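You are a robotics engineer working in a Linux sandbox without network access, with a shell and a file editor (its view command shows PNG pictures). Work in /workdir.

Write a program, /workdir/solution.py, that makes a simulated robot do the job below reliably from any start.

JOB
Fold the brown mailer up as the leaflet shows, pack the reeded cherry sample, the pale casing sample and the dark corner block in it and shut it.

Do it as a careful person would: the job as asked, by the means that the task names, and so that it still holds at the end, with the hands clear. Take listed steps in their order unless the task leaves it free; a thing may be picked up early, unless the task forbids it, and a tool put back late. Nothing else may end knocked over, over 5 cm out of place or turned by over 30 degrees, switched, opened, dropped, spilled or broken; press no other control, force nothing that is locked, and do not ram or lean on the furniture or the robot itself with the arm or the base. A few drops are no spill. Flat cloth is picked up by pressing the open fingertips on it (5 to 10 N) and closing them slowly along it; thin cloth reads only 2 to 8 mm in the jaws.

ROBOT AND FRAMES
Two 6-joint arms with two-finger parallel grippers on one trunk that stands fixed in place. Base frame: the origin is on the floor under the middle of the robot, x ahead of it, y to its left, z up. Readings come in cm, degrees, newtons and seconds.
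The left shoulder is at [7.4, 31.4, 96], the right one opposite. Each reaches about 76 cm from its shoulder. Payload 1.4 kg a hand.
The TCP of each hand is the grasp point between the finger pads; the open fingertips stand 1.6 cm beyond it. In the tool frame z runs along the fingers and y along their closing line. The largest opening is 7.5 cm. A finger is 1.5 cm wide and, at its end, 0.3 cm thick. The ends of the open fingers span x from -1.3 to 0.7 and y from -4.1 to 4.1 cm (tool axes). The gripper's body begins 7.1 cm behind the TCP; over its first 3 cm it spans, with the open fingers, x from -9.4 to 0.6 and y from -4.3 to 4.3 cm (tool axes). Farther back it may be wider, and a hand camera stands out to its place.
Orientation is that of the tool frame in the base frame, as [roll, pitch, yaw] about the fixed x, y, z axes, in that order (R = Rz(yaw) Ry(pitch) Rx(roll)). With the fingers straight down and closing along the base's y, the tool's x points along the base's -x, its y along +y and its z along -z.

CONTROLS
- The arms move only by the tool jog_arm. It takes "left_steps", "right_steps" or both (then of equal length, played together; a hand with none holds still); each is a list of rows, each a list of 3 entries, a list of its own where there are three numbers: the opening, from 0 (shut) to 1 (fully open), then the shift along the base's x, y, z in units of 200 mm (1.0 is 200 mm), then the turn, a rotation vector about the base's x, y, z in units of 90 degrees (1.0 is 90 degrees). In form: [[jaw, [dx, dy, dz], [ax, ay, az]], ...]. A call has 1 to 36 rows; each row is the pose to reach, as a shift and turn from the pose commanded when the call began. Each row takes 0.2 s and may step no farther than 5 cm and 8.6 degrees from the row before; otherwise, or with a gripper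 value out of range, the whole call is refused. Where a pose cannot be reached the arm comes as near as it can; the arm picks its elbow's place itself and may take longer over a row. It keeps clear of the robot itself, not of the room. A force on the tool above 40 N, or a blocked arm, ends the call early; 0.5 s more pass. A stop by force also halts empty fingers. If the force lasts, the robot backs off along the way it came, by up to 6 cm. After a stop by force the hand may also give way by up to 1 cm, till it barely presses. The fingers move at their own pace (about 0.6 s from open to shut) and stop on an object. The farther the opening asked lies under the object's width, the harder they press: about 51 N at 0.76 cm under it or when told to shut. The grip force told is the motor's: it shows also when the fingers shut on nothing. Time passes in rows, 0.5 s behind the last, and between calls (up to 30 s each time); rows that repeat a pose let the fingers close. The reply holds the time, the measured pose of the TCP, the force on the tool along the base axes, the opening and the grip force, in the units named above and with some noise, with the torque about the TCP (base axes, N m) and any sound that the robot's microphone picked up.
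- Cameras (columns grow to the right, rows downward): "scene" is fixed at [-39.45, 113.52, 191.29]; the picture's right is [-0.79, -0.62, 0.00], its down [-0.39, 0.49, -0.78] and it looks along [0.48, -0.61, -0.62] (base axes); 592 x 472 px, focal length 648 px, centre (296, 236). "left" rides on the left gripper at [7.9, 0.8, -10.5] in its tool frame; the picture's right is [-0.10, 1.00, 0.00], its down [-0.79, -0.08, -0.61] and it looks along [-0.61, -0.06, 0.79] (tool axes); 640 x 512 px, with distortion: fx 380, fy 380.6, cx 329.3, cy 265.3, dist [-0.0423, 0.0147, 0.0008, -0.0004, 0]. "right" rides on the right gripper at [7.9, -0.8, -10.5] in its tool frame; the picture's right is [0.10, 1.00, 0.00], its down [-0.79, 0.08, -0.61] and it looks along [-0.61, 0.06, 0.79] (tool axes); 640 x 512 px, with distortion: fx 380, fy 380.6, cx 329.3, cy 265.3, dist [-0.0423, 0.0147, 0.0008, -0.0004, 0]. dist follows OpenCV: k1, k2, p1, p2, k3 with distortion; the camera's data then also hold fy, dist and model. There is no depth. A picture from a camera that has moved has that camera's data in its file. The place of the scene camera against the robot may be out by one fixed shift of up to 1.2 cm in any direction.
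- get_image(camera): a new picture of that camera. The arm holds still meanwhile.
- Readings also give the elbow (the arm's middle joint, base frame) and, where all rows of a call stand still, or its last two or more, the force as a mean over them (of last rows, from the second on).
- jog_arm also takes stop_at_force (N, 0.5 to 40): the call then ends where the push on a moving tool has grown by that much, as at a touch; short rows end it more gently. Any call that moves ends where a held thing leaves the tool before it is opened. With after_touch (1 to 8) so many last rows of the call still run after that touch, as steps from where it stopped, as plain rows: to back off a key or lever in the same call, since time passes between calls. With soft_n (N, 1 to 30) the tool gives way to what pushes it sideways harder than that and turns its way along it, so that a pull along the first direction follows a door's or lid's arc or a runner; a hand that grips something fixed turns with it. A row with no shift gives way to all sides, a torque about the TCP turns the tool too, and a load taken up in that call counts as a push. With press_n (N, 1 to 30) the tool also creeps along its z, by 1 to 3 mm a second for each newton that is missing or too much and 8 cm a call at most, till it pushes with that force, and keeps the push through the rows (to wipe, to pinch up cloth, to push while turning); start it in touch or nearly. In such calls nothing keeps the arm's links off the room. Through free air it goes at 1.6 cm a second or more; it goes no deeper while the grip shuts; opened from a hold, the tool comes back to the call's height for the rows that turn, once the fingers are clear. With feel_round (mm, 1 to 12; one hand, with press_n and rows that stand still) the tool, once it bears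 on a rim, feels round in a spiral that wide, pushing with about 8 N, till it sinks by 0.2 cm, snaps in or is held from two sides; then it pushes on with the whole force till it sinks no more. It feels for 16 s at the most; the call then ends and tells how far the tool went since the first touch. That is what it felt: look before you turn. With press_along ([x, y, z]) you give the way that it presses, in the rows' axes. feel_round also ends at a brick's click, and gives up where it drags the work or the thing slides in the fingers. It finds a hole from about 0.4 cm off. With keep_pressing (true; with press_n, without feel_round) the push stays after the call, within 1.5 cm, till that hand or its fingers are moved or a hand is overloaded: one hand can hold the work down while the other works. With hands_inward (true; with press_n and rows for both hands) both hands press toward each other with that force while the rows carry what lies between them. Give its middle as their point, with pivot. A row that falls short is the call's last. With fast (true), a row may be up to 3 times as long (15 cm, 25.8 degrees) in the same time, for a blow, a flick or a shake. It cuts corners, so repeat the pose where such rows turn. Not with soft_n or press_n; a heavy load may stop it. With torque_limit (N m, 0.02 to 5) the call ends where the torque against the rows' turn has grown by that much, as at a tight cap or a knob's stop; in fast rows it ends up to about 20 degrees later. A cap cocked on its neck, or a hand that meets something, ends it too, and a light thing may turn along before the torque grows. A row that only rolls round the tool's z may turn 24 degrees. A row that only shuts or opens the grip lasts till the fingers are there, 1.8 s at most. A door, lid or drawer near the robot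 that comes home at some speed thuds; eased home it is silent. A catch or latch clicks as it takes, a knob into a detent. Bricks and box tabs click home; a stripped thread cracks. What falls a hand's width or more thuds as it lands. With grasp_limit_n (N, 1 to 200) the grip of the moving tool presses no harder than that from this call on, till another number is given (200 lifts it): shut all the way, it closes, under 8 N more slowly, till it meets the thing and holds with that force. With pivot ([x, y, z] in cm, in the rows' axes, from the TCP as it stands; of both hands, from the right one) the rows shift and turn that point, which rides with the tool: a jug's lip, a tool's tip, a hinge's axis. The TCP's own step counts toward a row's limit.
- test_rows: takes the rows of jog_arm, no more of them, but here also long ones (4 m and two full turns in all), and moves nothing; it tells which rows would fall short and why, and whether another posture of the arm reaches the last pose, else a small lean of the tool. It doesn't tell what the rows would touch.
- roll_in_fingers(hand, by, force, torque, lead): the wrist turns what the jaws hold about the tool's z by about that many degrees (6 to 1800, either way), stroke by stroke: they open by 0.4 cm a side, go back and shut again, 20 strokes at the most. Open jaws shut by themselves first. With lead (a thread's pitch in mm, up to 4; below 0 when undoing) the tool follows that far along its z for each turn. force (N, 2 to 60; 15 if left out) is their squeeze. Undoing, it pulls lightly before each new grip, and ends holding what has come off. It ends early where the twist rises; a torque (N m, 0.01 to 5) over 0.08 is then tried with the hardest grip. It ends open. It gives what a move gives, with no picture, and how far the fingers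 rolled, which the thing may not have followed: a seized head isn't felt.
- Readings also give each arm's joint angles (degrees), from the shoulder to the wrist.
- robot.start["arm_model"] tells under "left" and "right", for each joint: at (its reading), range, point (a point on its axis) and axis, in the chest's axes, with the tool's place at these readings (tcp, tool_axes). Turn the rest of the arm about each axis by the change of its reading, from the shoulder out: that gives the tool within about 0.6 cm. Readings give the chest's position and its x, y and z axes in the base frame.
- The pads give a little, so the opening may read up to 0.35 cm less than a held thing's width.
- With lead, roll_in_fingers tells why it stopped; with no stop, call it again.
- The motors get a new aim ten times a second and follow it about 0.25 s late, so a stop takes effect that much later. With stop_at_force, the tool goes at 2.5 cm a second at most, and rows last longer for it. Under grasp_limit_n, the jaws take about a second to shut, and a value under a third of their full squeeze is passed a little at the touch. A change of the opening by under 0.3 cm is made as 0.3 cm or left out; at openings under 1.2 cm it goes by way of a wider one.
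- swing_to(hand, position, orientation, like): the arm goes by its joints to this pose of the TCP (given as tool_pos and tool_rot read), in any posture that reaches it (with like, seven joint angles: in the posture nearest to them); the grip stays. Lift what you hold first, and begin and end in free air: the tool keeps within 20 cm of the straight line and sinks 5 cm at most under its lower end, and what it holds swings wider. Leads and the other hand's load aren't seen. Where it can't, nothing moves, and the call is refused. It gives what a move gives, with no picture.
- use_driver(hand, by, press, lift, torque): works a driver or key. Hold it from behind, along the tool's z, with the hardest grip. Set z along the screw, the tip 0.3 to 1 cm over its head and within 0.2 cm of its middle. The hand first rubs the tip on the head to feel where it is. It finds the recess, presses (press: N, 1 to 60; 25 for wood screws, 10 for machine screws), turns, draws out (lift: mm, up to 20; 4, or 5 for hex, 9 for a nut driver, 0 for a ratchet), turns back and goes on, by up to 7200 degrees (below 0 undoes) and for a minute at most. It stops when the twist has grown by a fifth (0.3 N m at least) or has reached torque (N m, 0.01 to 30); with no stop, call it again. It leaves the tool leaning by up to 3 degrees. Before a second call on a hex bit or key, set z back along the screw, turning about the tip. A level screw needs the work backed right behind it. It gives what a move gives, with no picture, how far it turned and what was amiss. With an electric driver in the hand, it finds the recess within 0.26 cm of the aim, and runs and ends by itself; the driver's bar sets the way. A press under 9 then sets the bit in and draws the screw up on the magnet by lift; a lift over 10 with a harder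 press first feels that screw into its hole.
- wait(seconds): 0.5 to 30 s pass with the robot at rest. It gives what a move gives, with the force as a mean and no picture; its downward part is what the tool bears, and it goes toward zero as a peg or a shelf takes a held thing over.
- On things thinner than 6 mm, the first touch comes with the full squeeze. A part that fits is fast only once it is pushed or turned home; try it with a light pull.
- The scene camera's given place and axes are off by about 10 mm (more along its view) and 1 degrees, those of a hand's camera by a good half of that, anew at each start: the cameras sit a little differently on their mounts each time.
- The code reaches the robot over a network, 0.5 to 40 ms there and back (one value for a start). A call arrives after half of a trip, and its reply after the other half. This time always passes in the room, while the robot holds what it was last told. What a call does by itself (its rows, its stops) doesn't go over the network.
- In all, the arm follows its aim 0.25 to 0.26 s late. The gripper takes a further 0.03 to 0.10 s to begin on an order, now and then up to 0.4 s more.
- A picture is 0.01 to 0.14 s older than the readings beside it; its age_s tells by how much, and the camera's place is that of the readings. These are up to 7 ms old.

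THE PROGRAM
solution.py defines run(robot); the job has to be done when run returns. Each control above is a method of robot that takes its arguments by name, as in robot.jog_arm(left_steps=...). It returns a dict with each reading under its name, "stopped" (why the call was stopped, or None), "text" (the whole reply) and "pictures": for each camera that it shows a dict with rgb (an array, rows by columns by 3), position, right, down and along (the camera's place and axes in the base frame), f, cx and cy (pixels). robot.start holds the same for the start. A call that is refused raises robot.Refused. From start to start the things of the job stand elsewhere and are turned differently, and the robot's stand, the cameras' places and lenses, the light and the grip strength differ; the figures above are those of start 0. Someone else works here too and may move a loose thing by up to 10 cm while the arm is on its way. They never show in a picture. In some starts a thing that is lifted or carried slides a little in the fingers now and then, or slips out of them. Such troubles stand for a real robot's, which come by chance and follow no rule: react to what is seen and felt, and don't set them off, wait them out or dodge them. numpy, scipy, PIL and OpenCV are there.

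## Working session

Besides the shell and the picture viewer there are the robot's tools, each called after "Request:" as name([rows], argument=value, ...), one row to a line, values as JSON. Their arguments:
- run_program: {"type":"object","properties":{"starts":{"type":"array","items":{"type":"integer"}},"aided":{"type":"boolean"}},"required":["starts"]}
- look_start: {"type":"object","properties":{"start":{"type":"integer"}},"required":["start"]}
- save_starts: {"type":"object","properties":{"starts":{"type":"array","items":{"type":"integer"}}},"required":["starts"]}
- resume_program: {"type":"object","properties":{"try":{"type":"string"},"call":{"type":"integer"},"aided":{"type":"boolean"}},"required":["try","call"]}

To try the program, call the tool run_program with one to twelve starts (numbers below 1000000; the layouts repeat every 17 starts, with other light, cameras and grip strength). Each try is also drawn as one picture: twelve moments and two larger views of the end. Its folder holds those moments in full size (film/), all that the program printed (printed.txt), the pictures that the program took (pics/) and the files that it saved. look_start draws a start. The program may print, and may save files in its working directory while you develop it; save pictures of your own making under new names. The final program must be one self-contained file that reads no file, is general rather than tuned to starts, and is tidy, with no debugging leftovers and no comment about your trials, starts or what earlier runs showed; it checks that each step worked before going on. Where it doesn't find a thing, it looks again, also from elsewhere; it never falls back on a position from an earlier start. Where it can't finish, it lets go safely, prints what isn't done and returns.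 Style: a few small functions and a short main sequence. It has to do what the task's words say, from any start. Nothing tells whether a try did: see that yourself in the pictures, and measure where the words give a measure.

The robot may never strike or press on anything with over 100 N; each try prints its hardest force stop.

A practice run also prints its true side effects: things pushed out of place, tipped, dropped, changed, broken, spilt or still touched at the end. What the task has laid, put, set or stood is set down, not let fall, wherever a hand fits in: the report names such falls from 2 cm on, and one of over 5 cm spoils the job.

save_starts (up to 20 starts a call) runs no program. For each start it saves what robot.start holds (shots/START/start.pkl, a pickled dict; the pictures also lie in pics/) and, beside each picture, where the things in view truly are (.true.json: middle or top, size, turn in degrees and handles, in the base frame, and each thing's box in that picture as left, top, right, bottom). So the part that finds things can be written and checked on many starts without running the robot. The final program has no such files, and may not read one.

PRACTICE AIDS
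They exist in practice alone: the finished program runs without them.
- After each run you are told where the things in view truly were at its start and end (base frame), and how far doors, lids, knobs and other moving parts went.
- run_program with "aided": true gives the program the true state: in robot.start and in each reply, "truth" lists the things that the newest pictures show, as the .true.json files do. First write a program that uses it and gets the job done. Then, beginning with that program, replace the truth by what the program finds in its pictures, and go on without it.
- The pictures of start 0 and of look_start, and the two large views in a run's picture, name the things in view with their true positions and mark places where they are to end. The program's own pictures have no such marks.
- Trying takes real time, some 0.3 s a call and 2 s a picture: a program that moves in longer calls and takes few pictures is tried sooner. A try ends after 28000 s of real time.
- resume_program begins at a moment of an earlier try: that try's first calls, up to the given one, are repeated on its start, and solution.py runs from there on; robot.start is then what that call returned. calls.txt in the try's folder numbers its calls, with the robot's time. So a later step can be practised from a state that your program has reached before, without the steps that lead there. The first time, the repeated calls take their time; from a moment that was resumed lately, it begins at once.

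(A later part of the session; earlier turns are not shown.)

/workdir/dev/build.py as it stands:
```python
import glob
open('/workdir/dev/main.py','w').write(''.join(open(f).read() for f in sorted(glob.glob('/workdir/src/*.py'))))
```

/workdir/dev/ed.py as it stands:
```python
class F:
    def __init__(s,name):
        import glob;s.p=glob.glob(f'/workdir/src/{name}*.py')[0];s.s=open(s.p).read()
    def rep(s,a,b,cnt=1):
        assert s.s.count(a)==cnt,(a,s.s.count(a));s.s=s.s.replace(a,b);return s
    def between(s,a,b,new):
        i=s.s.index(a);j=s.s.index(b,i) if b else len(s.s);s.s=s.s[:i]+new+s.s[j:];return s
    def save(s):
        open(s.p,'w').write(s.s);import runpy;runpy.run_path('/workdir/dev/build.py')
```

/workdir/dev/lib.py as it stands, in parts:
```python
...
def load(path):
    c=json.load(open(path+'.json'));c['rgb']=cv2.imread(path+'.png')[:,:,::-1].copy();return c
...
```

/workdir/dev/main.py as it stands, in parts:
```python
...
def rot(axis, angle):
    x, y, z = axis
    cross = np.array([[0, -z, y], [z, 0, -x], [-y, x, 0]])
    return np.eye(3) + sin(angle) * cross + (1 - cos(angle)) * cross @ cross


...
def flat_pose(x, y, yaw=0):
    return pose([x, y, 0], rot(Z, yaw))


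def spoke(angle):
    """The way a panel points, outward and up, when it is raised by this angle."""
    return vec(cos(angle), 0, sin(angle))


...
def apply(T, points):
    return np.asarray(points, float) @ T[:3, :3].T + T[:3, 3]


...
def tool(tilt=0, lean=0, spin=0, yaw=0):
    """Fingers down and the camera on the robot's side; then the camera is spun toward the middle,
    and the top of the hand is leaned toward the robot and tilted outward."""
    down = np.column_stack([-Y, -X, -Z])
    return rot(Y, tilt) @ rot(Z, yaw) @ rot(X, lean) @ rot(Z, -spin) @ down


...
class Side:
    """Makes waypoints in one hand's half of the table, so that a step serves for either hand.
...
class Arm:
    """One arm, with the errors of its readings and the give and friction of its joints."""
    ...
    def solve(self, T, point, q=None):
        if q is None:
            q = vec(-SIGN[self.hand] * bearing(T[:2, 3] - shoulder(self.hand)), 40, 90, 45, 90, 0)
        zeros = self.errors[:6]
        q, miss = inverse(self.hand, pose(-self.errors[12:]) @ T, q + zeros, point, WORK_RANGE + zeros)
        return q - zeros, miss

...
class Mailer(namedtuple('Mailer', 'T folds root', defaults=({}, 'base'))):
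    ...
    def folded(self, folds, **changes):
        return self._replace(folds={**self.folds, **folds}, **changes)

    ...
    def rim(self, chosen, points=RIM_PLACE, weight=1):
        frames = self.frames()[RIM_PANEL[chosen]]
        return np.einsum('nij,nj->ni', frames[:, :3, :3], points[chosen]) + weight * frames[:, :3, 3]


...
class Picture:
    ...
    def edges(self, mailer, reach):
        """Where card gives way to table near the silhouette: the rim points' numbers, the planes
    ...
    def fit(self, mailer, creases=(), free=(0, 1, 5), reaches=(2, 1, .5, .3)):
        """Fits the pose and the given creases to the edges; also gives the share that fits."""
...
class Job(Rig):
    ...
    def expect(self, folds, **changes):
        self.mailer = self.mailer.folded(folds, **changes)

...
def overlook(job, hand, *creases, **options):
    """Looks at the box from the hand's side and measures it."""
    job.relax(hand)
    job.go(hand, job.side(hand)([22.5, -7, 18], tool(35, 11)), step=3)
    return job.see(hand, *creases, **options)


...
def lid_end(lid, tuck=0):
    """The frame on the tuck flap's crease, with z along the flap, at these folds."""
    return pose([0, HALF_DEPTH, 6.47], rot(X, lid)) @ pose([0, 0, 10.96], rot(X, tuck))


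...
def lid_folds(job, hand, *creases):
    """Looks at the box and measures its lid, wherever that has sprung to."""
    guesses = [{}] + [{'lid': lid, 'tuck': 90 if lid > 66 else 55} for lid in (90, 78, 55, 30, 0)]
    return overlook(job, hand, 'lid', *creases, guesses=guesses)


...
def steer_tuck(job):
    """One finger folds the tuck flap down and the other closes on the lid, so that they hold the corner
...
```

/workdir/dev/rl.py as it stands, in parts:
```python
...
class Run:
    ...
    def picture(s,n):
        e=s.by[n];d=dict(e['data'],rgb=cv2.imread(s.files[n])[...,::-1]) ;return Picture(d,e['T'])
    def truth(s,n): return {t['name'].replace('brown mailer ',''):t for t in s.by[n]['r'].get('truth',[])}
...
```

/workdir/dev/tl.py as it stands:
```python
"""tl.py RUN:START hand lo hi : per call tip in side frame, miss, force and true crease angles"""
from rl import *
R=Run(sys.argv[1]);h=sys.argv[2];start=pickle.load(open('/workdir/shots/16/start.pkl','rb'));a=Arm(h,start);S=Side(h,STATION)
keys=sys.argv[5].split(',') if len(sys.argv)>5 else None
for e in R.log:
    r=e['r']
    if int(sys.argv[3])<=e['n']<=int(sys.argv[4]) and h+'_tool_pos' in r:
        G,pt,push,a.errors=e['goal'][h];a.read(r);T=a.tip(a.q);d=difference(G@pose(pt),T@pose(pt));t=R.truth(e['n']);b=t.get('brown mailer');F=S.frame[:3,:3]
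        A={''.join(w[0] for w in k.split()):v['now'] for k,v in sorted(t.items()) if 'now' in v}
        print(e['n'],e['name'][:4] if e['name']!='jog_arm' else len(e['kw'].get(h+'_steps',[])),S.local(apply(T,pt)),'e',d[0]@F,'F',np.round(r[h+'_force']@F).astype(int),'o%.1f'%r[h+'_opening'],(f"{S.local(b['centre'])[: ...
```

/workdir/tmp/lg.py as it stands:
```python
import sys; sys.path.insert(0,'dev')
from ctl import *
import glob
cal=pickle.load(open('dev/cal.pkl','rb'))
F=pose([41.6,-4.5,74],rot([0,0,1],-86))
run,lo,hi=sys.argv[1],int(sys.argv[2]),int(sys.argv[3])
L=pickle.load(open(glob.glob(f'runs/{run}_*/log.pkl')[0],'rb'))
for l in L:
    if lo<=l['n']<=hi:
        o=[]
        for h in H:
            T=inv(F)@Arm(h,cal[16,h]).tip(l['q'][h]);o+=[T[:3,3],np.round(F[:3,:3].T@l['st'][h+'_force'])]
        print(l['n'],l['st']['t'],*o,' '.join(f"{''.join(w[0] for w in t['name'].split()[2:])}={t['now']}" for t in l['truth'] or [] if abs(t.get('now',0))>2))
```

```bash
cd /workdir; python dev/lg.py 99:2; python dev/tl.py 99:2 right 502 600 bw,l,tf | grep -v "^[0-9]* 0 "
```

```text
449 l 69/51/51/21/30/56 42.1,0.6 -87.2 | 43.1,0.2,74.1 -90 t0 l=-1/- | lwt=83 rwt=85
454 r 57/57/57/54/50/56/57/56/56/57/50/57 42.4,0. -86.9 | 42.6,0.1,74.1 -88 t0 l=86/- t=90/- | lwt=83
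454   trouble in move the right hand does not reach [32. -9.  4.]
456 let_go right
458 r 56/55/56/54/56/58/56/56/55/56/57/58 42.,0.2 -87.1 | 42.6,0.1,74.1 -87 t0 l=-1/- t=0/- | lwt=83
473 r 51/55/55/28/41/57/51/54/55/54/42/57 42.6,0.4 -85.5 | 43.0,0.5,74.1 -85 t0 l=-3/- t=61/59 | lwt=83
473 done crease_tuck True [0.0, 0.0]
476 l 67/54/54/25/40/72 42.3,0.8 -84.5 | 42.9,0.5,74.1 -85 t0 l=3/- | lwt=83 rwt=86 tf=59
502 r 18/49/74/72/18/18 42.5,0.7 -81.6 | 43.1,0.9,74.1 -82 t0 l=53/55 | lwt=83 rwt=86
504 l 60/76/71/84/83/11 41.9,1.4 -82.6 | 43.1,0.9,74.1 -82 t0 l=55/55 | lwt=83 rwt=86 tf=51
510 r 67/43/68/67/66/17 41.9,0.9 -79.0 | 42.7,0.9,74.1 -81 t0 l=53/54 t=70/51 | lwt=83 rwt=86
510   trouble in move the right hand does not reach [33. -9. 12.]
512 let_go right
514 r 61/52/60/60/59/23/61/61/60/60/59/24 42.,0.9 -78.7 | 42.7,0.9,74.1 -81 t0 l=51/54 t=58/51 | lwt=83 rwt=86
514   trouble in move the right hand does not reach [33. -9. 12.]
516 let_go right
518 r 58/41/58/58/57/24/57/40/58/57/57/23 42.,0.9 -78.8 | 42.7,0.9,74.1 -81 t0 l=51/54 t=90/51 | lwt=83 rwt=86
518   trouble in move the right hand does not reach [34. -9. 11.]
520 let_go right
520   trouble in crease_tuck the tuck flap does not stay folded
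521   trouble in shut_lid the tuck flap does not stay folded
521 Traceback (most recent call last):
  drv.py", line 65, in drive
  main.py", line 1569, in close_box
  drv.py", line 42, in g
  main.py", line 698, in repeated
  main.py", line 1562, in shut_lid
  drv.py", line 42, in g
  main.py", line 704, in repeated
main.Trouble: the tuck flap does not stay folded
509 1 [22.  -5.2 17.8] e [ 0.2 -0.  -0.2] F [ 0 -5 -1] o0.0 [-0.9 -0.3] -81 t0 bw=91 l=54 tf=51  
512 12 [ 37.9 -14.9  23.1] e [-0.1  0.1  0.1] F [0 5 2] o0.0 [-0.9 -0.3] -81 t0 bw=91 l=54 tf=51  
513 7 [22.7 -3.8 17.9] e [ 0.2 -0.2 -0.1] F [ 0 -5  0] o0.0 [-0.9 -0.3] -81 t0 bw=91 l=54 tf=51  
516 12 [ 37.9 -15.   23. ] e [-0.1  0.   0. ] F [2 3 2] o0.0 [-0.9 -0.3] -81 t0 bw=91 l=54 tf=51  
517 7 [22.6 -3.5 18. ] e [ 0.1 -0.  -0. ] F [-1 -4  0] o0.0 [-0.9 -0.3] -81 t0 bw=91 l=54 tf=51  
520 12 [ 37.9 -15.   23.2] e [-0.1 -0.   0.2] F [1 5 2] o0.0 [-0.9 -0.3] -81 t0 bw=91 l=54 tf=51  
```

```bash
cd /workdir; python dev/rl.py 3 .62 99:2 449o 454o 473o 502o 504o 510o; cat > tmp/t22.py <<'E'
import sys;sys.path.insert(0,'/workdir/dev')
from rl import *
start=pickle.load(open('/workdir/shots/16/start.pkl','rb'));a=Arm('right',start)
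for yaw in -90,-81:
 S=Side('right',flat_pose(42.5,.5,yaw))
 for tilt in 45,55,65,75:
  for top in 60,75,89,105:
    out=[];q=None
    for lid,tuck,back in (0,0,7),(54,51,7),(54,51,0),(30,55,0),(-1,60,0),(-18,107,0):
        R=rot(X,min(lid+tuck,top if lid>0 else 89));w=S(apply(lid_end(lid,tuck),[3.5,0,3])+back*R@spoke(90-tilt),R@tool(tilt,0,-90));q,m=a.solve(w.T,w.point,q);out+=[round(m,1)]
        if lid==54 and back: qq=q
    print(yaw,tilt,top,*out,qq.round())
E
python tmp/t22.py
```

```text
6
-90 45 60 0.0 0.6 0.0 0.0 0.0 0.3 [ 46. -12. 168. -38.  87. -68.]
-90 45 75 0.0 1.7 0.5 0.0 0.0 0.3 [ 57.  -2. 168. -48. 109. -70.]
-90 45 89 0.0 2.2 1.4 0.6 0.0 0.3 [ 67.  28. 168. -84. 129. -77.]
-90 45 105 0.0 3.1 2.5 0.6 0.0 0.3 [ 66.  30. 168. -84. 126. -84.]
-90 55 60 0.0 0.8 0.0 0.0 0.0 0.3 [ 29.  -8. 168. -41.  60. -77.]
-90 55 75 0.0 1.8 0.6 0.0 0.0 0.3 [ 26.  -4. 168. -41.  53. -92.]
-90 55 89 0.0 2.4 1.4 0.6 0.0 0.3 [  13.   32.  168.  -84.   26. -110.]
-90 55 105 0.0 3.0 2.3 0.6 0.0 0.3 [  14.   34.  168.  -84.   29. -114.]
-90 65 60 0.0 0.5 0.0 0.0 0.0 0.2 [ 16.   9. 168. -60.  37. -82.]
-90 65 75 0.0 1.1 0.7 0.1 0.0 0.2 [ 12.  28. 168. -84.  27. -94.]
-90 65 89 0.0 1.5 1.3 0.5 0.0 0.2 [  12.   32.  168.  -84.   27. -111.]
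-90 65 105 0.0 2.2 1.9 0.5 0.0 0.2 [  13.   33.  168.  -84.   30. -114.]
-90 75 60 0.0 0.0 0.2 0.0 0.0 0.0 [ 10.  28. 166. -84.  24. -79.]
-90 75 75 0.0 0.5 0.6 0.1 0.0 0.0 [ 10.  31. 166. -84.  23. -96.]
-90 75 89 0.0 0.9 1.0 0.4 0.0 0.0 [   8.   36.  164.  -84.   20. -113.]
-90 75 105 0.0 1.8 1.5 0.4 0.0 0.0 [   8.   37.  163.  -84.   19. -114.]
-81 45 60 0.2 0.4 0.0 0.0 0.0 0.2 [ 29. -10. 168. -39.  62. -81.]
-81 45 75 0.2 1.7 0.5 0.0 0.0 0.2 [ 25.  -6. 168. -39.  55. -94.]
-81 45 89 0.2 2.3 1.4 0.5 0.0 0.2 [  11.   33.  168.  -84.   25. -111.]
-81 45 105 0.2 3.0 2.5 0.5 0.0 0.2 [  12.   34.  168.  -84.   29. -114.]
-81 55 60 0.0 0.2 0.0 0.0 0.0 0.1 [ 17.   3. 168. -53.  41. -86.]
-81 55 75 0.0 1.0 0.5 0.0 0.0 0.1 [ 11.  20. 168. -71.  29. -99.]
-81 55 89 0.0 1.4 1.3 0.5 0.0 0.1 [  10.   32.  168.  -84.   26. -111.]
-81 55 105 0.0 2.4 2.1 0.5 0.0 0.1 [  11.   34.  168.  -84.   29. -114.]
-81 65 60 0.0 0.0 0.0 0.0 0.0 0.0 [  9.  15. 163. -58.  25. -90.]
-81 65 75 0.0 0.3 0.4 0.0 0.0 0.0 [  8.  30. 166. -84.  24. -97.]
-81 65 89 0.0 0.8 1.0 0.3 0.0 0.0 [   6.   36.  164.  -84.   19. -113.]
-81 65 105 0.0 1.9 1.6 0.3 0.0 0.0 [   6.   40.  161.  -84.   16. -114.]
-81 75 60 0.0 0.0 0.0 0.0 0.0 0.0 [   4.   22.  153.  -41.   11. -104.]
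-81 75 75 0.0 0.0 0.3 0.0 0.0 0.0 [  4.  37. 157. -81.  10. -98.]
-81 75 89 0.0 0.3 0.6 0.2 0.0 0.0 [   3.   42.  156.  -84.    8. -113.]
-81 75 105 0.0 1.4 1.2 0.2 0.0 0.0 [   3.   45.  154.  -84.    6. -114.]
```

View /workdir/tmp/m.png

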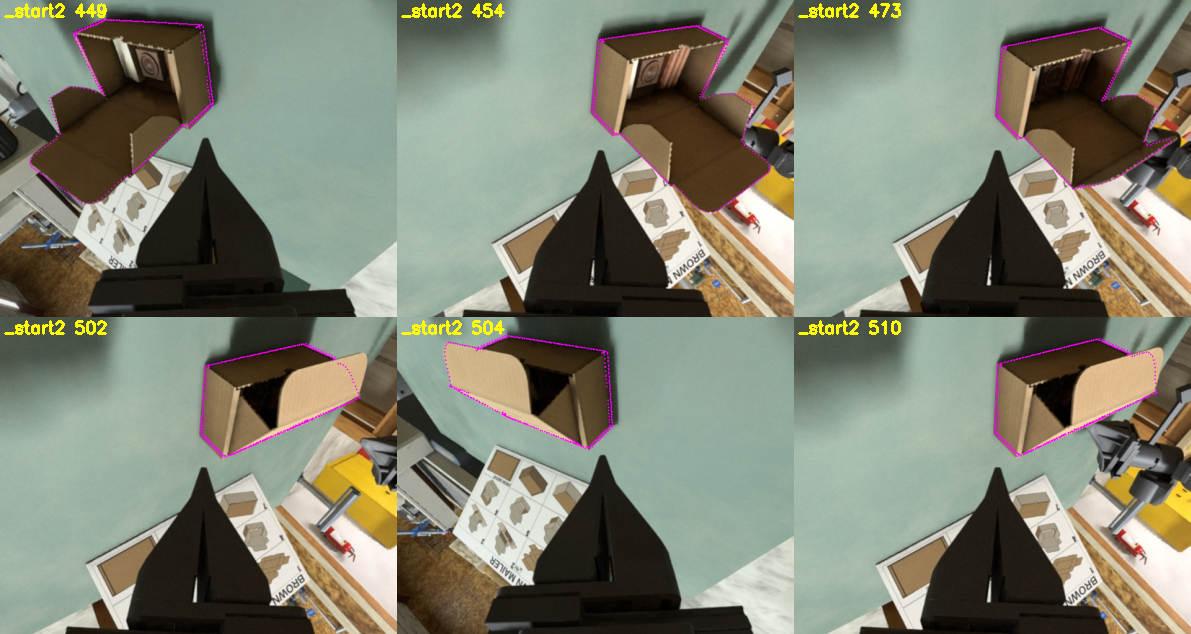

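```bash
cd /workdir; cat > tmp/t23.py <<'E'
import sys;sys.path.insert(0,'/workdir/dev')
from rl import *
for r,ns in ('99:2',(449,454,458,473,476,502,504,510,514,518)),('98:2',(526,528,550)),('97:2',(507,)),('96:17',(467,474,495,498,534)),('94:1',(504,510,531,562)),('93:7',(604,)),('91:5',(515,)),('90:6',(494,)):
    R=Run(r)
    for n in ns:
        F=[x for x in R.fits if x[0]==n]
        if not F: print(r,n,'none');continue
        p=R.picture(n);p.T=F[0][1];m=F[0][2];out=[]
        t=R.truth(n) or R.truth(n-1);t2=R.truth(n-2)
        for lid in 90,78,55,30,0:
            g,share=p.fit(m.folded({'lid':lid,'tuck':90 if lid>66 else 55}),('lid',))
            k,seen,o,vis=p.edges(g,.3);c=(abs(((g.rim(k)-seen)*o).sum(1))<.2).sum()
            out.append(f"{g.folds['lid']:3.0f}:{share*100:2.0f}%/{c:3d}")
        print(r,n,'true',(t.get('lid') or t2.get('lid') or {}).get('now'),' | '.join(out))
E
python tmp/t23.py
```

```text
99:2 449 true -0.8  87:51%/145 |  87:51%/148 |  56:21%/ 47 |  26:30%/100 |  -1:56%/158
99:2 454 true -0.8  86:57%/170 |  86:57%/170 |  56:28%/ 82 |  -1:55%/168 |  -1:56%/168
99:2 458 true -0.8  86:55%/164 |  86:55%/168 |  56:32%/ 91 |  18:43%/145 |  -1:56%/173
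99:2 473 true -0.8  87:55%/155 |  87:55%/155 |  58:29%/ 75 |  21:42%/138 |   1:57%/158
99:2 476 true -0.8  88:54%/147 |  88:54%/150 |  54:25%/ 54 |  21:40%/120 |   3:72%/167
99:2 502 true 54.6  90:49%/129 |  53:74%/247 |  53:72%/254 |  24:18%/ 68 |  -3:18%/ 66
99:2 504 true 54.6  54:76%/177 |  53:71%/180 |  55:84%/197 |  55:83%/197 |  15:11%/ 38
99:2 510 true 54.5  90:43%/117 |  53:65%/227 |  53:66%/230 |  17:17%/ 62 |  -9:17%/ 64
99:2 514 true 54.5  57:52%/153 |  51:60%/211 |  52:59%/221 |  17:23%/ 65 | -14:22%/ 62
99:2 518 true 54.5  90:41%/120 |  51:57%/210 |  53:57%/193 |  18:25%/ 71 |  -4:25%/ 72
98:2 526 true 54.9  90:36%/126 |  59:62%/251 |  59:62%/256 |  59:61%/254 | -10:21%/ 75
98:2 528 true 54.9  90:44%/108 |  55:69%/163 |  55:82%/195 |  19:26%/ 71 |  -3:15%/ 41
98:2 550 true 54.8  84:33%/125 |  58:71%/271 |  58:68%/270 |  58:67%/270 | -12:19%/ 76
97:2 507 true None  86:78%/247 |  86:78%/248 |  51:60%/220 |  22:40%/140 |  -4:45%/150
96:17 467 true -0.4  87:43%/130 |  87:42%/131 |  55:19%/ 39 |  -1:57%/160 |  -1:57%/160
96:17 474 true -0.4  86:54%/166 |  86:53%/167 |  56:34%/ 92 |  21:41%/142 |  -1:57%/174
96:17 495 true -0.8  86:53%/153 |  86:53%/156 |  58:35%/ 89 |  22:41%/135 |  -2:57%/160
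96:17 498 true -0.8  87:48%/141 |  87:48%/144 |  57:21%/ 45 |  -1:74%/176 |  -1:75%/174
96:17 534 true 88.0  86:75%/240 |  86:74%/240 |  50:55%/216 |  24:37%/124 |  -4:45%/144
94:1 504 true -0.0  87:43%/148 |  87:42%/149 |  54:24%/ 58 |  34:24%/ 88 |  -1:58%/161
94:1 510 true -0.0  85:54%/172 |  85:55%/172 |  56:31%/ 93 |  28:39%/125 |  -0:55%/175
94:1 531 true -0.1  86:58%/168 |  86:59%/169 |  57:35%/ 88 |  28:42%/129 |  -1:59%/164
94:1 562 true 91.5  86:68%/230 |  86:69%/230 |  51:57%/177 |  20:46%/155 |  -0:48%/155
93:7 604 true 91.5  86:70%/229 |  86:68%/228 |  51:58%/178 |  33:40%/123 |  -0:45%/149
91:5 515 true 91.5  86:68%/207 |  86:69%/207 |  53:55%/166 |  50:56%/201 |   2:41%/114
90:6 494 true 91.5  86:66%/205 |  86:67%/206 |  50:55%/199 |  21:44%/127 |   0:43%/137
```

```bash
cd /workdir; cat > tmp/e1.py <<'E'
import sys;sys.path.insert(0,'/workdir/dev')
from ed import F
e=F('e')
e.rep('''    guesses = [{}] + [{'lid': lid, 'tuck': 90 if lid > 66 else 55} for lid in (90, 78, 55, 30, 0)]
    return overlook(job, hand, 'lid', *creases, guesses=guesses)
''','''    return overlook(job, hand, 'lid', *creases, guesses=[{}] + [{'lid': lid, 'tuck': 55} for lid in (55, 30, 0)])
''')
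e.rep("R = rot(X, min(lid + tuck, 89))","R = rot(X, min(lid + tuck, 60 if lid > 0 else 90))")
e.rep('''    start = lid_folds(job, 'right', 'tuck')
    side = job.side('right')
''','''    start = vec(*lid_folds(job, 'right', 'tuck'))
    side, pinched = job.side('right'), start * 60 / max(start.sum(), 60)
''')
e.rep('''    job.go('right', *[at(*start, 0, gap) for gap in (3.75, 2.25, 1.1, 0, 0, 0)])
    for stages in np.linspace(start, (-1, 60), 6)[1:],''','''    job.go('right', *[at(*folds, 0, gap) for folds, gap in zip(np.linspace(start, pinched, 6), (3.75, 2.25, 1.1, 0, 0, 0))])
    for stages in np.linspace(pinched, (-1, 60), 5)[1:],''')
e.rep('''        steer_tuck(job)
''','''        steer_tuck(job)
    job.expect({'lid': 90, 'tuck': 90})
''').save()
E
python tmp/e1.py
```

```text
(no output)
```

Request:
resume_program(try="094_start2", call=447, aided=true)

```text
start 2: the program ran to its end; ended at 1109 s after 134 calls; force stops 0; side effects: none; picture: runs/100_start2/film.png
truly, at the start (base frame, cm): brown mailer middle [42.9, -18.8, 74.1], turned -111.0 degrees; reeded cherry sample middle [66.4, 21.1, 74.9], turned 87.0 degrees; brown mailer inside top [43.2, -19.0, 74.3], turned -111.0 degrees; pale casing sample middle [56.7, 12.7, 74.9], turned 16.0 degrees; dark corner block middle [37.6, -54.4, 74.9], turned -91.0 degrees; brown mailer front wall middle [34.7, -15.6, 74.1], turned to 0.0 degrees (shut 90.0, open 0.0); brown mailer right front ear middle [30.4, -26.8, 74.1], turned to -0.0 degrees (shut 90.0, open 0.0); brown mailer right outer wall middle [38.1, -30.9, 74.1], turned to -0.0 degrees (shut 90.0, open 0.0); brown mailer left front ear middle [39.2, -4.5, 74.1], turned to -0.0 degrees (shut 90.0, open 0.0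); brown mailer right wall top middle [36.9, -34.2, 74.1], turned to 0.0 degrees (shut 90.0, open 0.0); brown mailer right inner wall middle [35.6, -37.3, 74.1], turned to 0.0 degrees (shut 90.0, open 0.0); brown mailer left outer wall middle [47.6, -6.7, 74.1], turned to -0.0 degrees (shut 90.0, open 0.0); brown mailer back wall middle [51.1, -22.0, 74.1], turned to -0.0 degrees (shut 90.0, open 0.0); brown mailer right back ear middle [46.6, -33.1, 74.1], turned to 0.0 degrees (shut 90.0, open 0.0); brown mailer left wall top middle [48.9, -3.5, 74.1], turned to 0.0 degrees (shut 90.0, open 0.0); brown mailer left back ear middle [55.3, -10.8, 74.1], turned to 0.0 degrees (shut 90.0, open 0.0)
truly, at the end (base frame, cm): brown mailer middle [42.9, 0.0, 74.1], turned -61.0 degrees; brown mailer inside top [43.3, 0.2, 74.3], turned -61.0 degrees; pale casing sample middle [45.7, -5.9, 75.2], turned 119.0 degrees; dark corner block middle [42.9, -0.7, 75.2], turned -61.0 degrees; brown mailer left wall top middle [38.3, 8.3, 80.5], turned to 83.4 degrees (shut 90.0, open 0.0); brown mailer left lid wing middle [38.4, 7.5, 81.6], turned to 88.2 degrees (shut 90.0, open 0.0); brown mailer left outer wall middle [38.2, 8.6, 77.3], turned to 89.6 degrees (shut 90.0, open 0.0); brown mailer left inner wall middle [38.5, 8.0, 77.4], turned to 95.9 degrees (shut 90.0, open 0.0); brown mailer lid middle [43.8, 0.5, 83.5], turned to 54.6 degrees (shut 90.0, open 0.0); brown mailer back wall middle [47.8, 2.7, 77.3], turned to 91.1 degrees (shut 90.0, open 0.0); brown mailer tuck flap middle [37.5, -3.1, 86.0], turned to 46.2 degrees (shut 90.0, open 0.0); brown mailer front wall middle [38.0, -2.7, 77.3], turned to 90.7 degrees (shut 90.0, open 0.0); brown mailer right lid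 wing middle [46.9, -7.8, 81.6], turned to 88.7 degrees (shut 90.0, open 0.0); brown mailer right wall top middle [47.6, -8.3, 80.5], turned to 87.4 degrees (shut 90.0, open 0.0); brown mailer right inner wall middle [47.4, -8.0, 77.4], turned to 92.0 degrees (shut 90.0, open 0.0); brown mailer right outer wall middle [47.7, -8.6, 77.3], turned to 89.6 degrees (shut 90.0, open 0.0)
truly, parts that move: brown mailer front wall turns from 90 (shut) to 0 (open) degrees: 0 at the start, 0 to 91.2 on the way, 90.7 at the end; brown mailer right front ear turns from 90 (shut) to 0 (open) degrees: -0 at the start, -0 to -0 on the way, -0 at the end; brown mailer right outer wall turns from 90 (shut) to 0 (open) degrees: -0 at the start, -0 to 89.6 on the way, 89.6 at the end; brown mailer left front ear turns from 90 (shut) to 0 (open) degrees: -0 at the start, -0 to -0 on the way, -0 at the end; brown mailer right wall top turns from 90 (shut) to 0 (open) degrees: 0 at the start, 0 to 87.4 on the way, 87.4 at the end; brown mailer right inner wall turns from 90 (shut) to 0 (open) degrees: 0 at the start, 0 to 93.9 on the way, 92 at the end; brown mailer left outer wall turns from 90 (shut) to 0 (open) degrees: -0 at the start, -0 to 89.6 on the way, 89.6 at the end; brown mailer back wall turns from 90 (shut) to 0 (open) degrees: -0 at the start, -0 to 91.2 on the way, 91.1 at the end
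FAIL 581 Trouble('the tuck flap does not stay folded')
real 303 sim 1109
```

```bash
cd /workdir; python dev/lg.py 100:2; python dev/tl.py 100:2 right 498 600 bw,l,tf | grep -v "^[0-9]* 0 "
```

```text
449 l 68/21/31/58 42.1,0.6 -87.2 | 43.1,0.2,74.1 -90 t0 l=-1/- | lwt=83 rwt=85
454 r 57/30/55/55/57/56/55/57 42.2,-0.1 -87.6 | 42.6,0.1,74.1 -88 t0 l=-1/- t=1/- | lwt=83
474 r 50/28/57/55/50/28/55/55 42.6,0.3 -86.3 | 42.9,0.5,74.1 -86 t0 l=-2/- t=60/59 | lwt=83
474 done crease_tuck True [0.0, 0.0]
477 l 67/26/41/67 42.1,0.7 -84.1 | 42.9,0.5,74.1 -86 t0 l=-1/- | lwt=83 rwt=86 tf=59
504 r 70/71/20/19 42.4,0.8 -81.6 | 43.0,1.0,74.1 -83 t0 l=53/54 | lwt=83 rwt=86
506 l 80/83/82/19 41.7,1.5 -83.0 | 43.0,1.0,74.1 -83 t0 l=54/54 | lwt=83 rwt=86 tf=51
513 r 67/69/67/16 41.8,1. -78.8 | 42.5,1.0,74.1 -80 t0 l=53/54 t=57/51 | lwt=83 rwt=86
532 r 50/60/72/67 42.3,-0.9 -77.4 | 42.6,-0.7,74.1 -77 t0 l=21/22 t=45/44 | lwt=83 rwt=86
532 done crease_tuck True [0.0, 0.0]
535 l 75/24/73/55 41.6,-0.6 -75.7 | 42.6,-0.7,74.1 -77 t0 l=23/22 | lwt=83 rwt=86 tf=44
562 r 74/71/73/17 43.2,0.2 -64.6 | 43.3,0.1,74.1 -63 t0 l=58/55 | lwt=83 tf=46
564 l 69/78/26/17 41.8,0.3 -63.0 | 43.3,0.1,74.1 -63 t0 l=55/55 | lwt=83 tf=46
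570 r 71/72/72/18 42.2,-0.1 -59.9 | 43.0,0.0,74.1 -61 t0 l=53/55 t=61/46 | lwt=83
570   trouble in move the right hand does not reach [ 55. -16.  25.]
572 let_go right
574 r 69/70/66/21 42.2,-0. -59.6 | 43.0,0.0,74.1 -61 t0 l=53/55 t=68/46 | lwt=83
574   trouble in move the right hand does not reach [ 55. -16.  25.]
576 let_go right
578 r 68/66/65/26 42.3,-0. -59.4 | 43.0,0.0,74.1 -61 t0 l=53/55 t=67/46 | lwt=83
578   trouble in move the right hand does not reach [ 55. -16.  25.]
580 let_go right
580   trouble in crease_tuck the tuck flap does not stay folded
581   trouble in shut_lid the tuck flap does not stay folded
581 Traceback (most recent call last):
  drv.py", line 65, in drive
  main.py", line 1569, in close_box
  drv.py", line 42, in g
  main.py", line 698, in repeated
  main.py", line 1562, in shut_lid
  drv.py", line 42, in g
  main.py", line 704, in repeated
main.Trouble: the tuck flap does not stay folded
498 6 [-0.  -3.8  6.9] e [ 0.4 -0.1  0.3] F [ 4 -3 17] o6.0 [-0.6 -0.2] -83 t0 bw=91 l=87 tf=42  
499 2 [-0.4 -3.6  6.9] e [0.  0.1 0.3] F [ 6 -5 16] o6.0 [-1.  0.] -83 t0 bw=91 l=87 tf=40  
500 wait [-0.4 -3.6  6.9] e [0.  0.1 0.3] F [ 5 -5 16] o6.0 [-1.  0.] -83 t0 bw=91 l=87 tf=38  
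501 7 [-0.6 -2.6 13.9] e [-0.1 -0.  -0. ] F [-1  0 -2] o6.0 [-1.  0.] -83 t0 bw=91 l=54 tf=51  
503 15 [22.5 -5.6 17.7] e [ 0.1 -0.1 -0.3] F [-1  0 -1] o0.0 [-1.  0.] -83 t0 bw=91 l=54  
512 1 [21.9 -5.3 18. ] e [ 0.2  0.3 -0. ] F [ 0 -2 -1] o0.0 [-1.  -0.5] -80 t0 bw=91 l=54 tf=51  
514 21 [ 9.3 -9.6 14.2] e [ 0.  -0.1 -0.2] F [0 0 4] o5.2 [-1.  -0.5] -80 t0 bw=91 l=54 tf=51  
515 3 [ 3.8 -6.5 11.7] e [ 0.2 -0.1 -0.3] F [2 1 4] o5.2 [-1.  -0.5] -80 t0 bw=91 l=54 tf=51  
516 2 [ 3.5 -6.  12.4] e [-0.1  0.3  0.4] F [0 0 0] o5.2 [-1.  -0.5] -80 t0 bw=91 l=54 tf=51  
517 2 [ 3.6 -6.2 12. ] e [-0.   0.1 -0. ] F [1 1 3] o5.2 [-1.  -0.5] -80 t0 bw=91 l=54 tf=51  
518 6 [ 2.6 -3.  17.6] e [-0.3 -0.3  0. ] F [-2  0 -3] o0.2 [-1.8 -0.1] -77 t0 bw=90 l=34 tf=25  
519 8 [ 1.5  2.3 19.1] e [-0.3 -0.4  0.1] F [ 0 -5  3] o0.2 [-1.8 -0.1] -76 t9 bw=90 l=19 tf=50  
520 2 [ 1.5  2.5 19.1] e [-0.4 -0.2  0.1] F [ 2 -4  3] o0.2 [-1.8 -0.1] -76 t9 bw=90 l=18 tf=51  
521 2 [ 1.5  2.6 19.1] e [-0.3 -0.1  0.1] F [1 0 5] o0.2 [-1.8 -0.1] -76 t10 bw=90 l=18 tf=51  
522 4 [ 1.1  4.3 18.2] e [-0.4 -0.1  0.4] F [ 2 -2  5] o0.2 [-1.7 -0.2] -76 t12 bw=90 l=10 tf=81  
523 2 [ 1.1  4.2 18.2] e [-0.4 -0.2  0.4] F [ 0 -1  2] o0.2 [-1.7 -0.2] -76 t12 bw=90 l=10 tf=81  
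524 2 [ 1.1  4.2 18.2] e [-0.3 -0.2  0.4] F [-1 -1  1] o0.2 [-1.8 -0.2] -76 t12 bw=90 l=10 tf=81  
525 3 [ 0.8  5.2 17.6] e [-0.4 -0.2  0.7] F [ 1 -4  5] o0.2 [-1.8 -0.2] -76 t13 bw=90 l=5 tf=96  
526 2 [ 0.9  5.2 17.6] e [-0.4 -0.3  0.6] F [-2 -1  5] o0.2 [-1.8 -0.2] -76 t13 bw=90 l=6 tf=96  
527 2 [ 0.9  5.2 17.5] e [-0.4 -0.3  0.6] F [-1 -2  6] o0.2 [-1.8 -0.2] -76 t13 bw=90 l=6 tf=96  
528 wait [ 1.   5.2 17.5] e [-0.3 -0.2  0.5] F [-1 -2  5] o0.2 [-1.7 -0.2] -76 t14 bw=90 l=7 tf=96  
529 16 [ 7.4 -0.6 21. ] e [-0.  -0.3 -0.2] F [-3  3 -2] o3.0 [ 0.7 -0.4] -77 t0 bw=90 l=18 tf=42  
530 13 [18.1  0.4 24.9] e [ 0.  -0.1 -0.1] F [-1 -5 -1] o6.0 [ 0.7 -0.4] -77 t0 bw=90 l=22 tf=44  
531 8 [22.5 -3.7 18. ] e [ 0. -0.  0.] F [1 1 2] o0.0 [ 0.7 -0.4] -77 t0 bw=90 l=22 tf=44  
540 15 [11.   2.4 24. ] e [-0.   0.1 -0. ] F [ 0 -1  1] o6.0 [ 0.9 -0.8] -75 t0 bw=90 l=23 tf=44  
541 6 [ 1.2 -3.2 18.4] e [0.1 0.1 0.1] F [1 0 3] o6.0 [ 0.9 -0.8] -75 t0 bw=90 l=24 tf=48  
542 10 [ 1.6 -4.6 13.1] e [ 0.6 -1.7 -0.6] F [ 2 -8  1] o6.0 [ 0.6 -0.5] -74 t0 bw=90 l=50 tf=73  
543 2 [ 1.6 -4.3 13.2] e [ 0.5 -1.4 -0.5] F [ 4 -9  2] o6.1 [ 0.6 -0.4] -73 t1 bw=90 l=50 tf=74  
544 2 [ 1.4 -3.8 13.5] e [ 0.4 -0.9 -0.2] F [ 2 -4  2] o6.1 [ 0.6 -0.4] -73 t2 bw=90 l=50 tf=78  
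545 2 [ 1.2 -3.2 13.8] e [ 0.2 -0.4  0.1] F [1 0 4] o6.1 [ 0.5 -0.3] -73 t3 bw=90 l=48 tf=80  
546 2 [ 1.1 -3.1 13.8] e [ 0.1 -0.2  0.2] F [ 3 -9  4] o6.1 [ 0.4 -0.2] -73 t3 bw=90 l=47 tf=82  
547 3 [ 0.6 -2.3 14.2] e [-0.3  0.5  0.7] F [1 0 4] o3.6 [0.5 0.7] -69 t1 bw=90 l=47 tf=73  
548 5 [ 1.3 -4.1 11.7] e [ 0.   0.  -0.1] F [0 1 2] o3.6 [0.5 0.9] -68 t0 bw=90 l=62 tf=69  
549 5 [ 1.7 -4.9  9.6] e [ 0.1  0.2 -0.1] F [ 2 -3  5] o3.6 [0.5 0.9] -68 t0 bw=90 l=73 tf=67  
550 5 [ 1.8 -5.3  7.4] e [ 0.1  0.3 -0.1] F [ 2 -1  3] o3.6 [0.5 0.9] -68 t0 bw=90 l=84 tf=66  
551 3 [ 1.6 -4.9  7.1] e [-0.1  0.6  0.8] F [ 3 -4  7] o3.9 [0.2 1.3] -68 t0 bw=91 l=85 tf=64  
552 2 [ 1.5 -5.   7. ] e [-0.2  0.6  0.7] F [ 3 -5  8] o3.9 [0.1 1.3] -68 t0 bw=91 l=85 tf=64  
553 2 [ 1.4 -5.   7. ] e [-0.3  0.6  0.7] F [ 6 -8  7] o3.9 [0.1 1.4] -69 t0 bw=91 l=85 tf=64  
554 14 [ 1.8 -4.1  8.1] e [ 0.5 -0.3 -0.7] F [-1  2  1] o6.0 [0.3 0.4] -64 t0 bw=91 l=82 tf=55  
555 6 [ 1.9 -4.4  7.1] e [ 0.5 -0.3  0.4] F [ 5 -3 20] o6.0 [0.2 0.3] -63 t0 bw=91 l=86 tf=47  
556 2 [ 1.8 -4.4  6.9] e [ 0.5 -0.3  0.3] F [ 8 -5 21] o6.0 [0.2 0.3] -63 t0 bw=91 l=87 tf=35  
557 2 [ 1.5 -4.2  6.9] e [ 0.1 -0.   0.2] F [ 8 -7 20] o6.0 [-0.2  0.5] -63 t0 bw=91 l=88 tf=31  
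558 wait [ 1.4 -4.2  6.9] e [ 0.1 -0.   0.2] F [ 8 -7 20] o6.0 [-0.2  0.5] -63 t0 bw=91 l=87 tf=30  
559 7 [ 1.1 -3.1 13.9] e [ 0.  -0.1  0. ] F [ 0 -2 -3] o6.0 [-0.2  0.4] -63 t0 bw=91 l=55 tf=46  
561 15 [24.  -2.7 18. ] e [-0.2 -0.1  0. ] F [-2 -6 -1] o0.0 [-0.1  0.3] -63 t0 bw=91 l=55 tf=46  
569 2 [22.8  2.6 18.1] e [-0.1 -0.2  0.1] F [-1 -8 -2] o0.0 [0. 0.] -61 t0 bw=91 l=55 tf=46  
572 14 [ 37.8 -14.9  23.1] e [-0.2  0.1  0.1] F [-1  3  0] o0.0 [0. 0.] -61 t0 bw=91 l=55 tf=46  
573 9 [23.2  4.  18. ] e [ 0.2 -0.4  0. ] F [ 0 -8 -2] o0.0 [0. 0.] -61 t0 bw=91 l=55 tf=46  
576 14 [ 37.9 -15.   23. ] e [-0.1 -0.   0. ] F [-1 -1 -1] o0.0 [0. 0.] -61 t0 bw=91 l=55 tf=46  
577 9 [23.1  4.5 17.9] e [ 0.2 -0.1 -0. ] F [-1 -8 -2] o0.0 [0. 0.] -61 t0 bw=91 l=55 tf=46  
580 14 [ 37.9 -14.9  23.2] e [-0.1  0.1  0.2] F [-1  4  2] o0.0 [0. 0.] -61 t0 bw=91 l=55 tf=46  
```

```bash
cd /workdir; ls; wc -l src/*.py dev/main.py
```

```text
dev
pics
runs
shots
solution.py
src
start0
tmp
   355 src/a_core.py
   248 src/b_eye.py
   399 src/c_setup.py
   350 src/d_fold.py
   246 src/e_pack.py
  1598 dev/main.py
  3196 total
```

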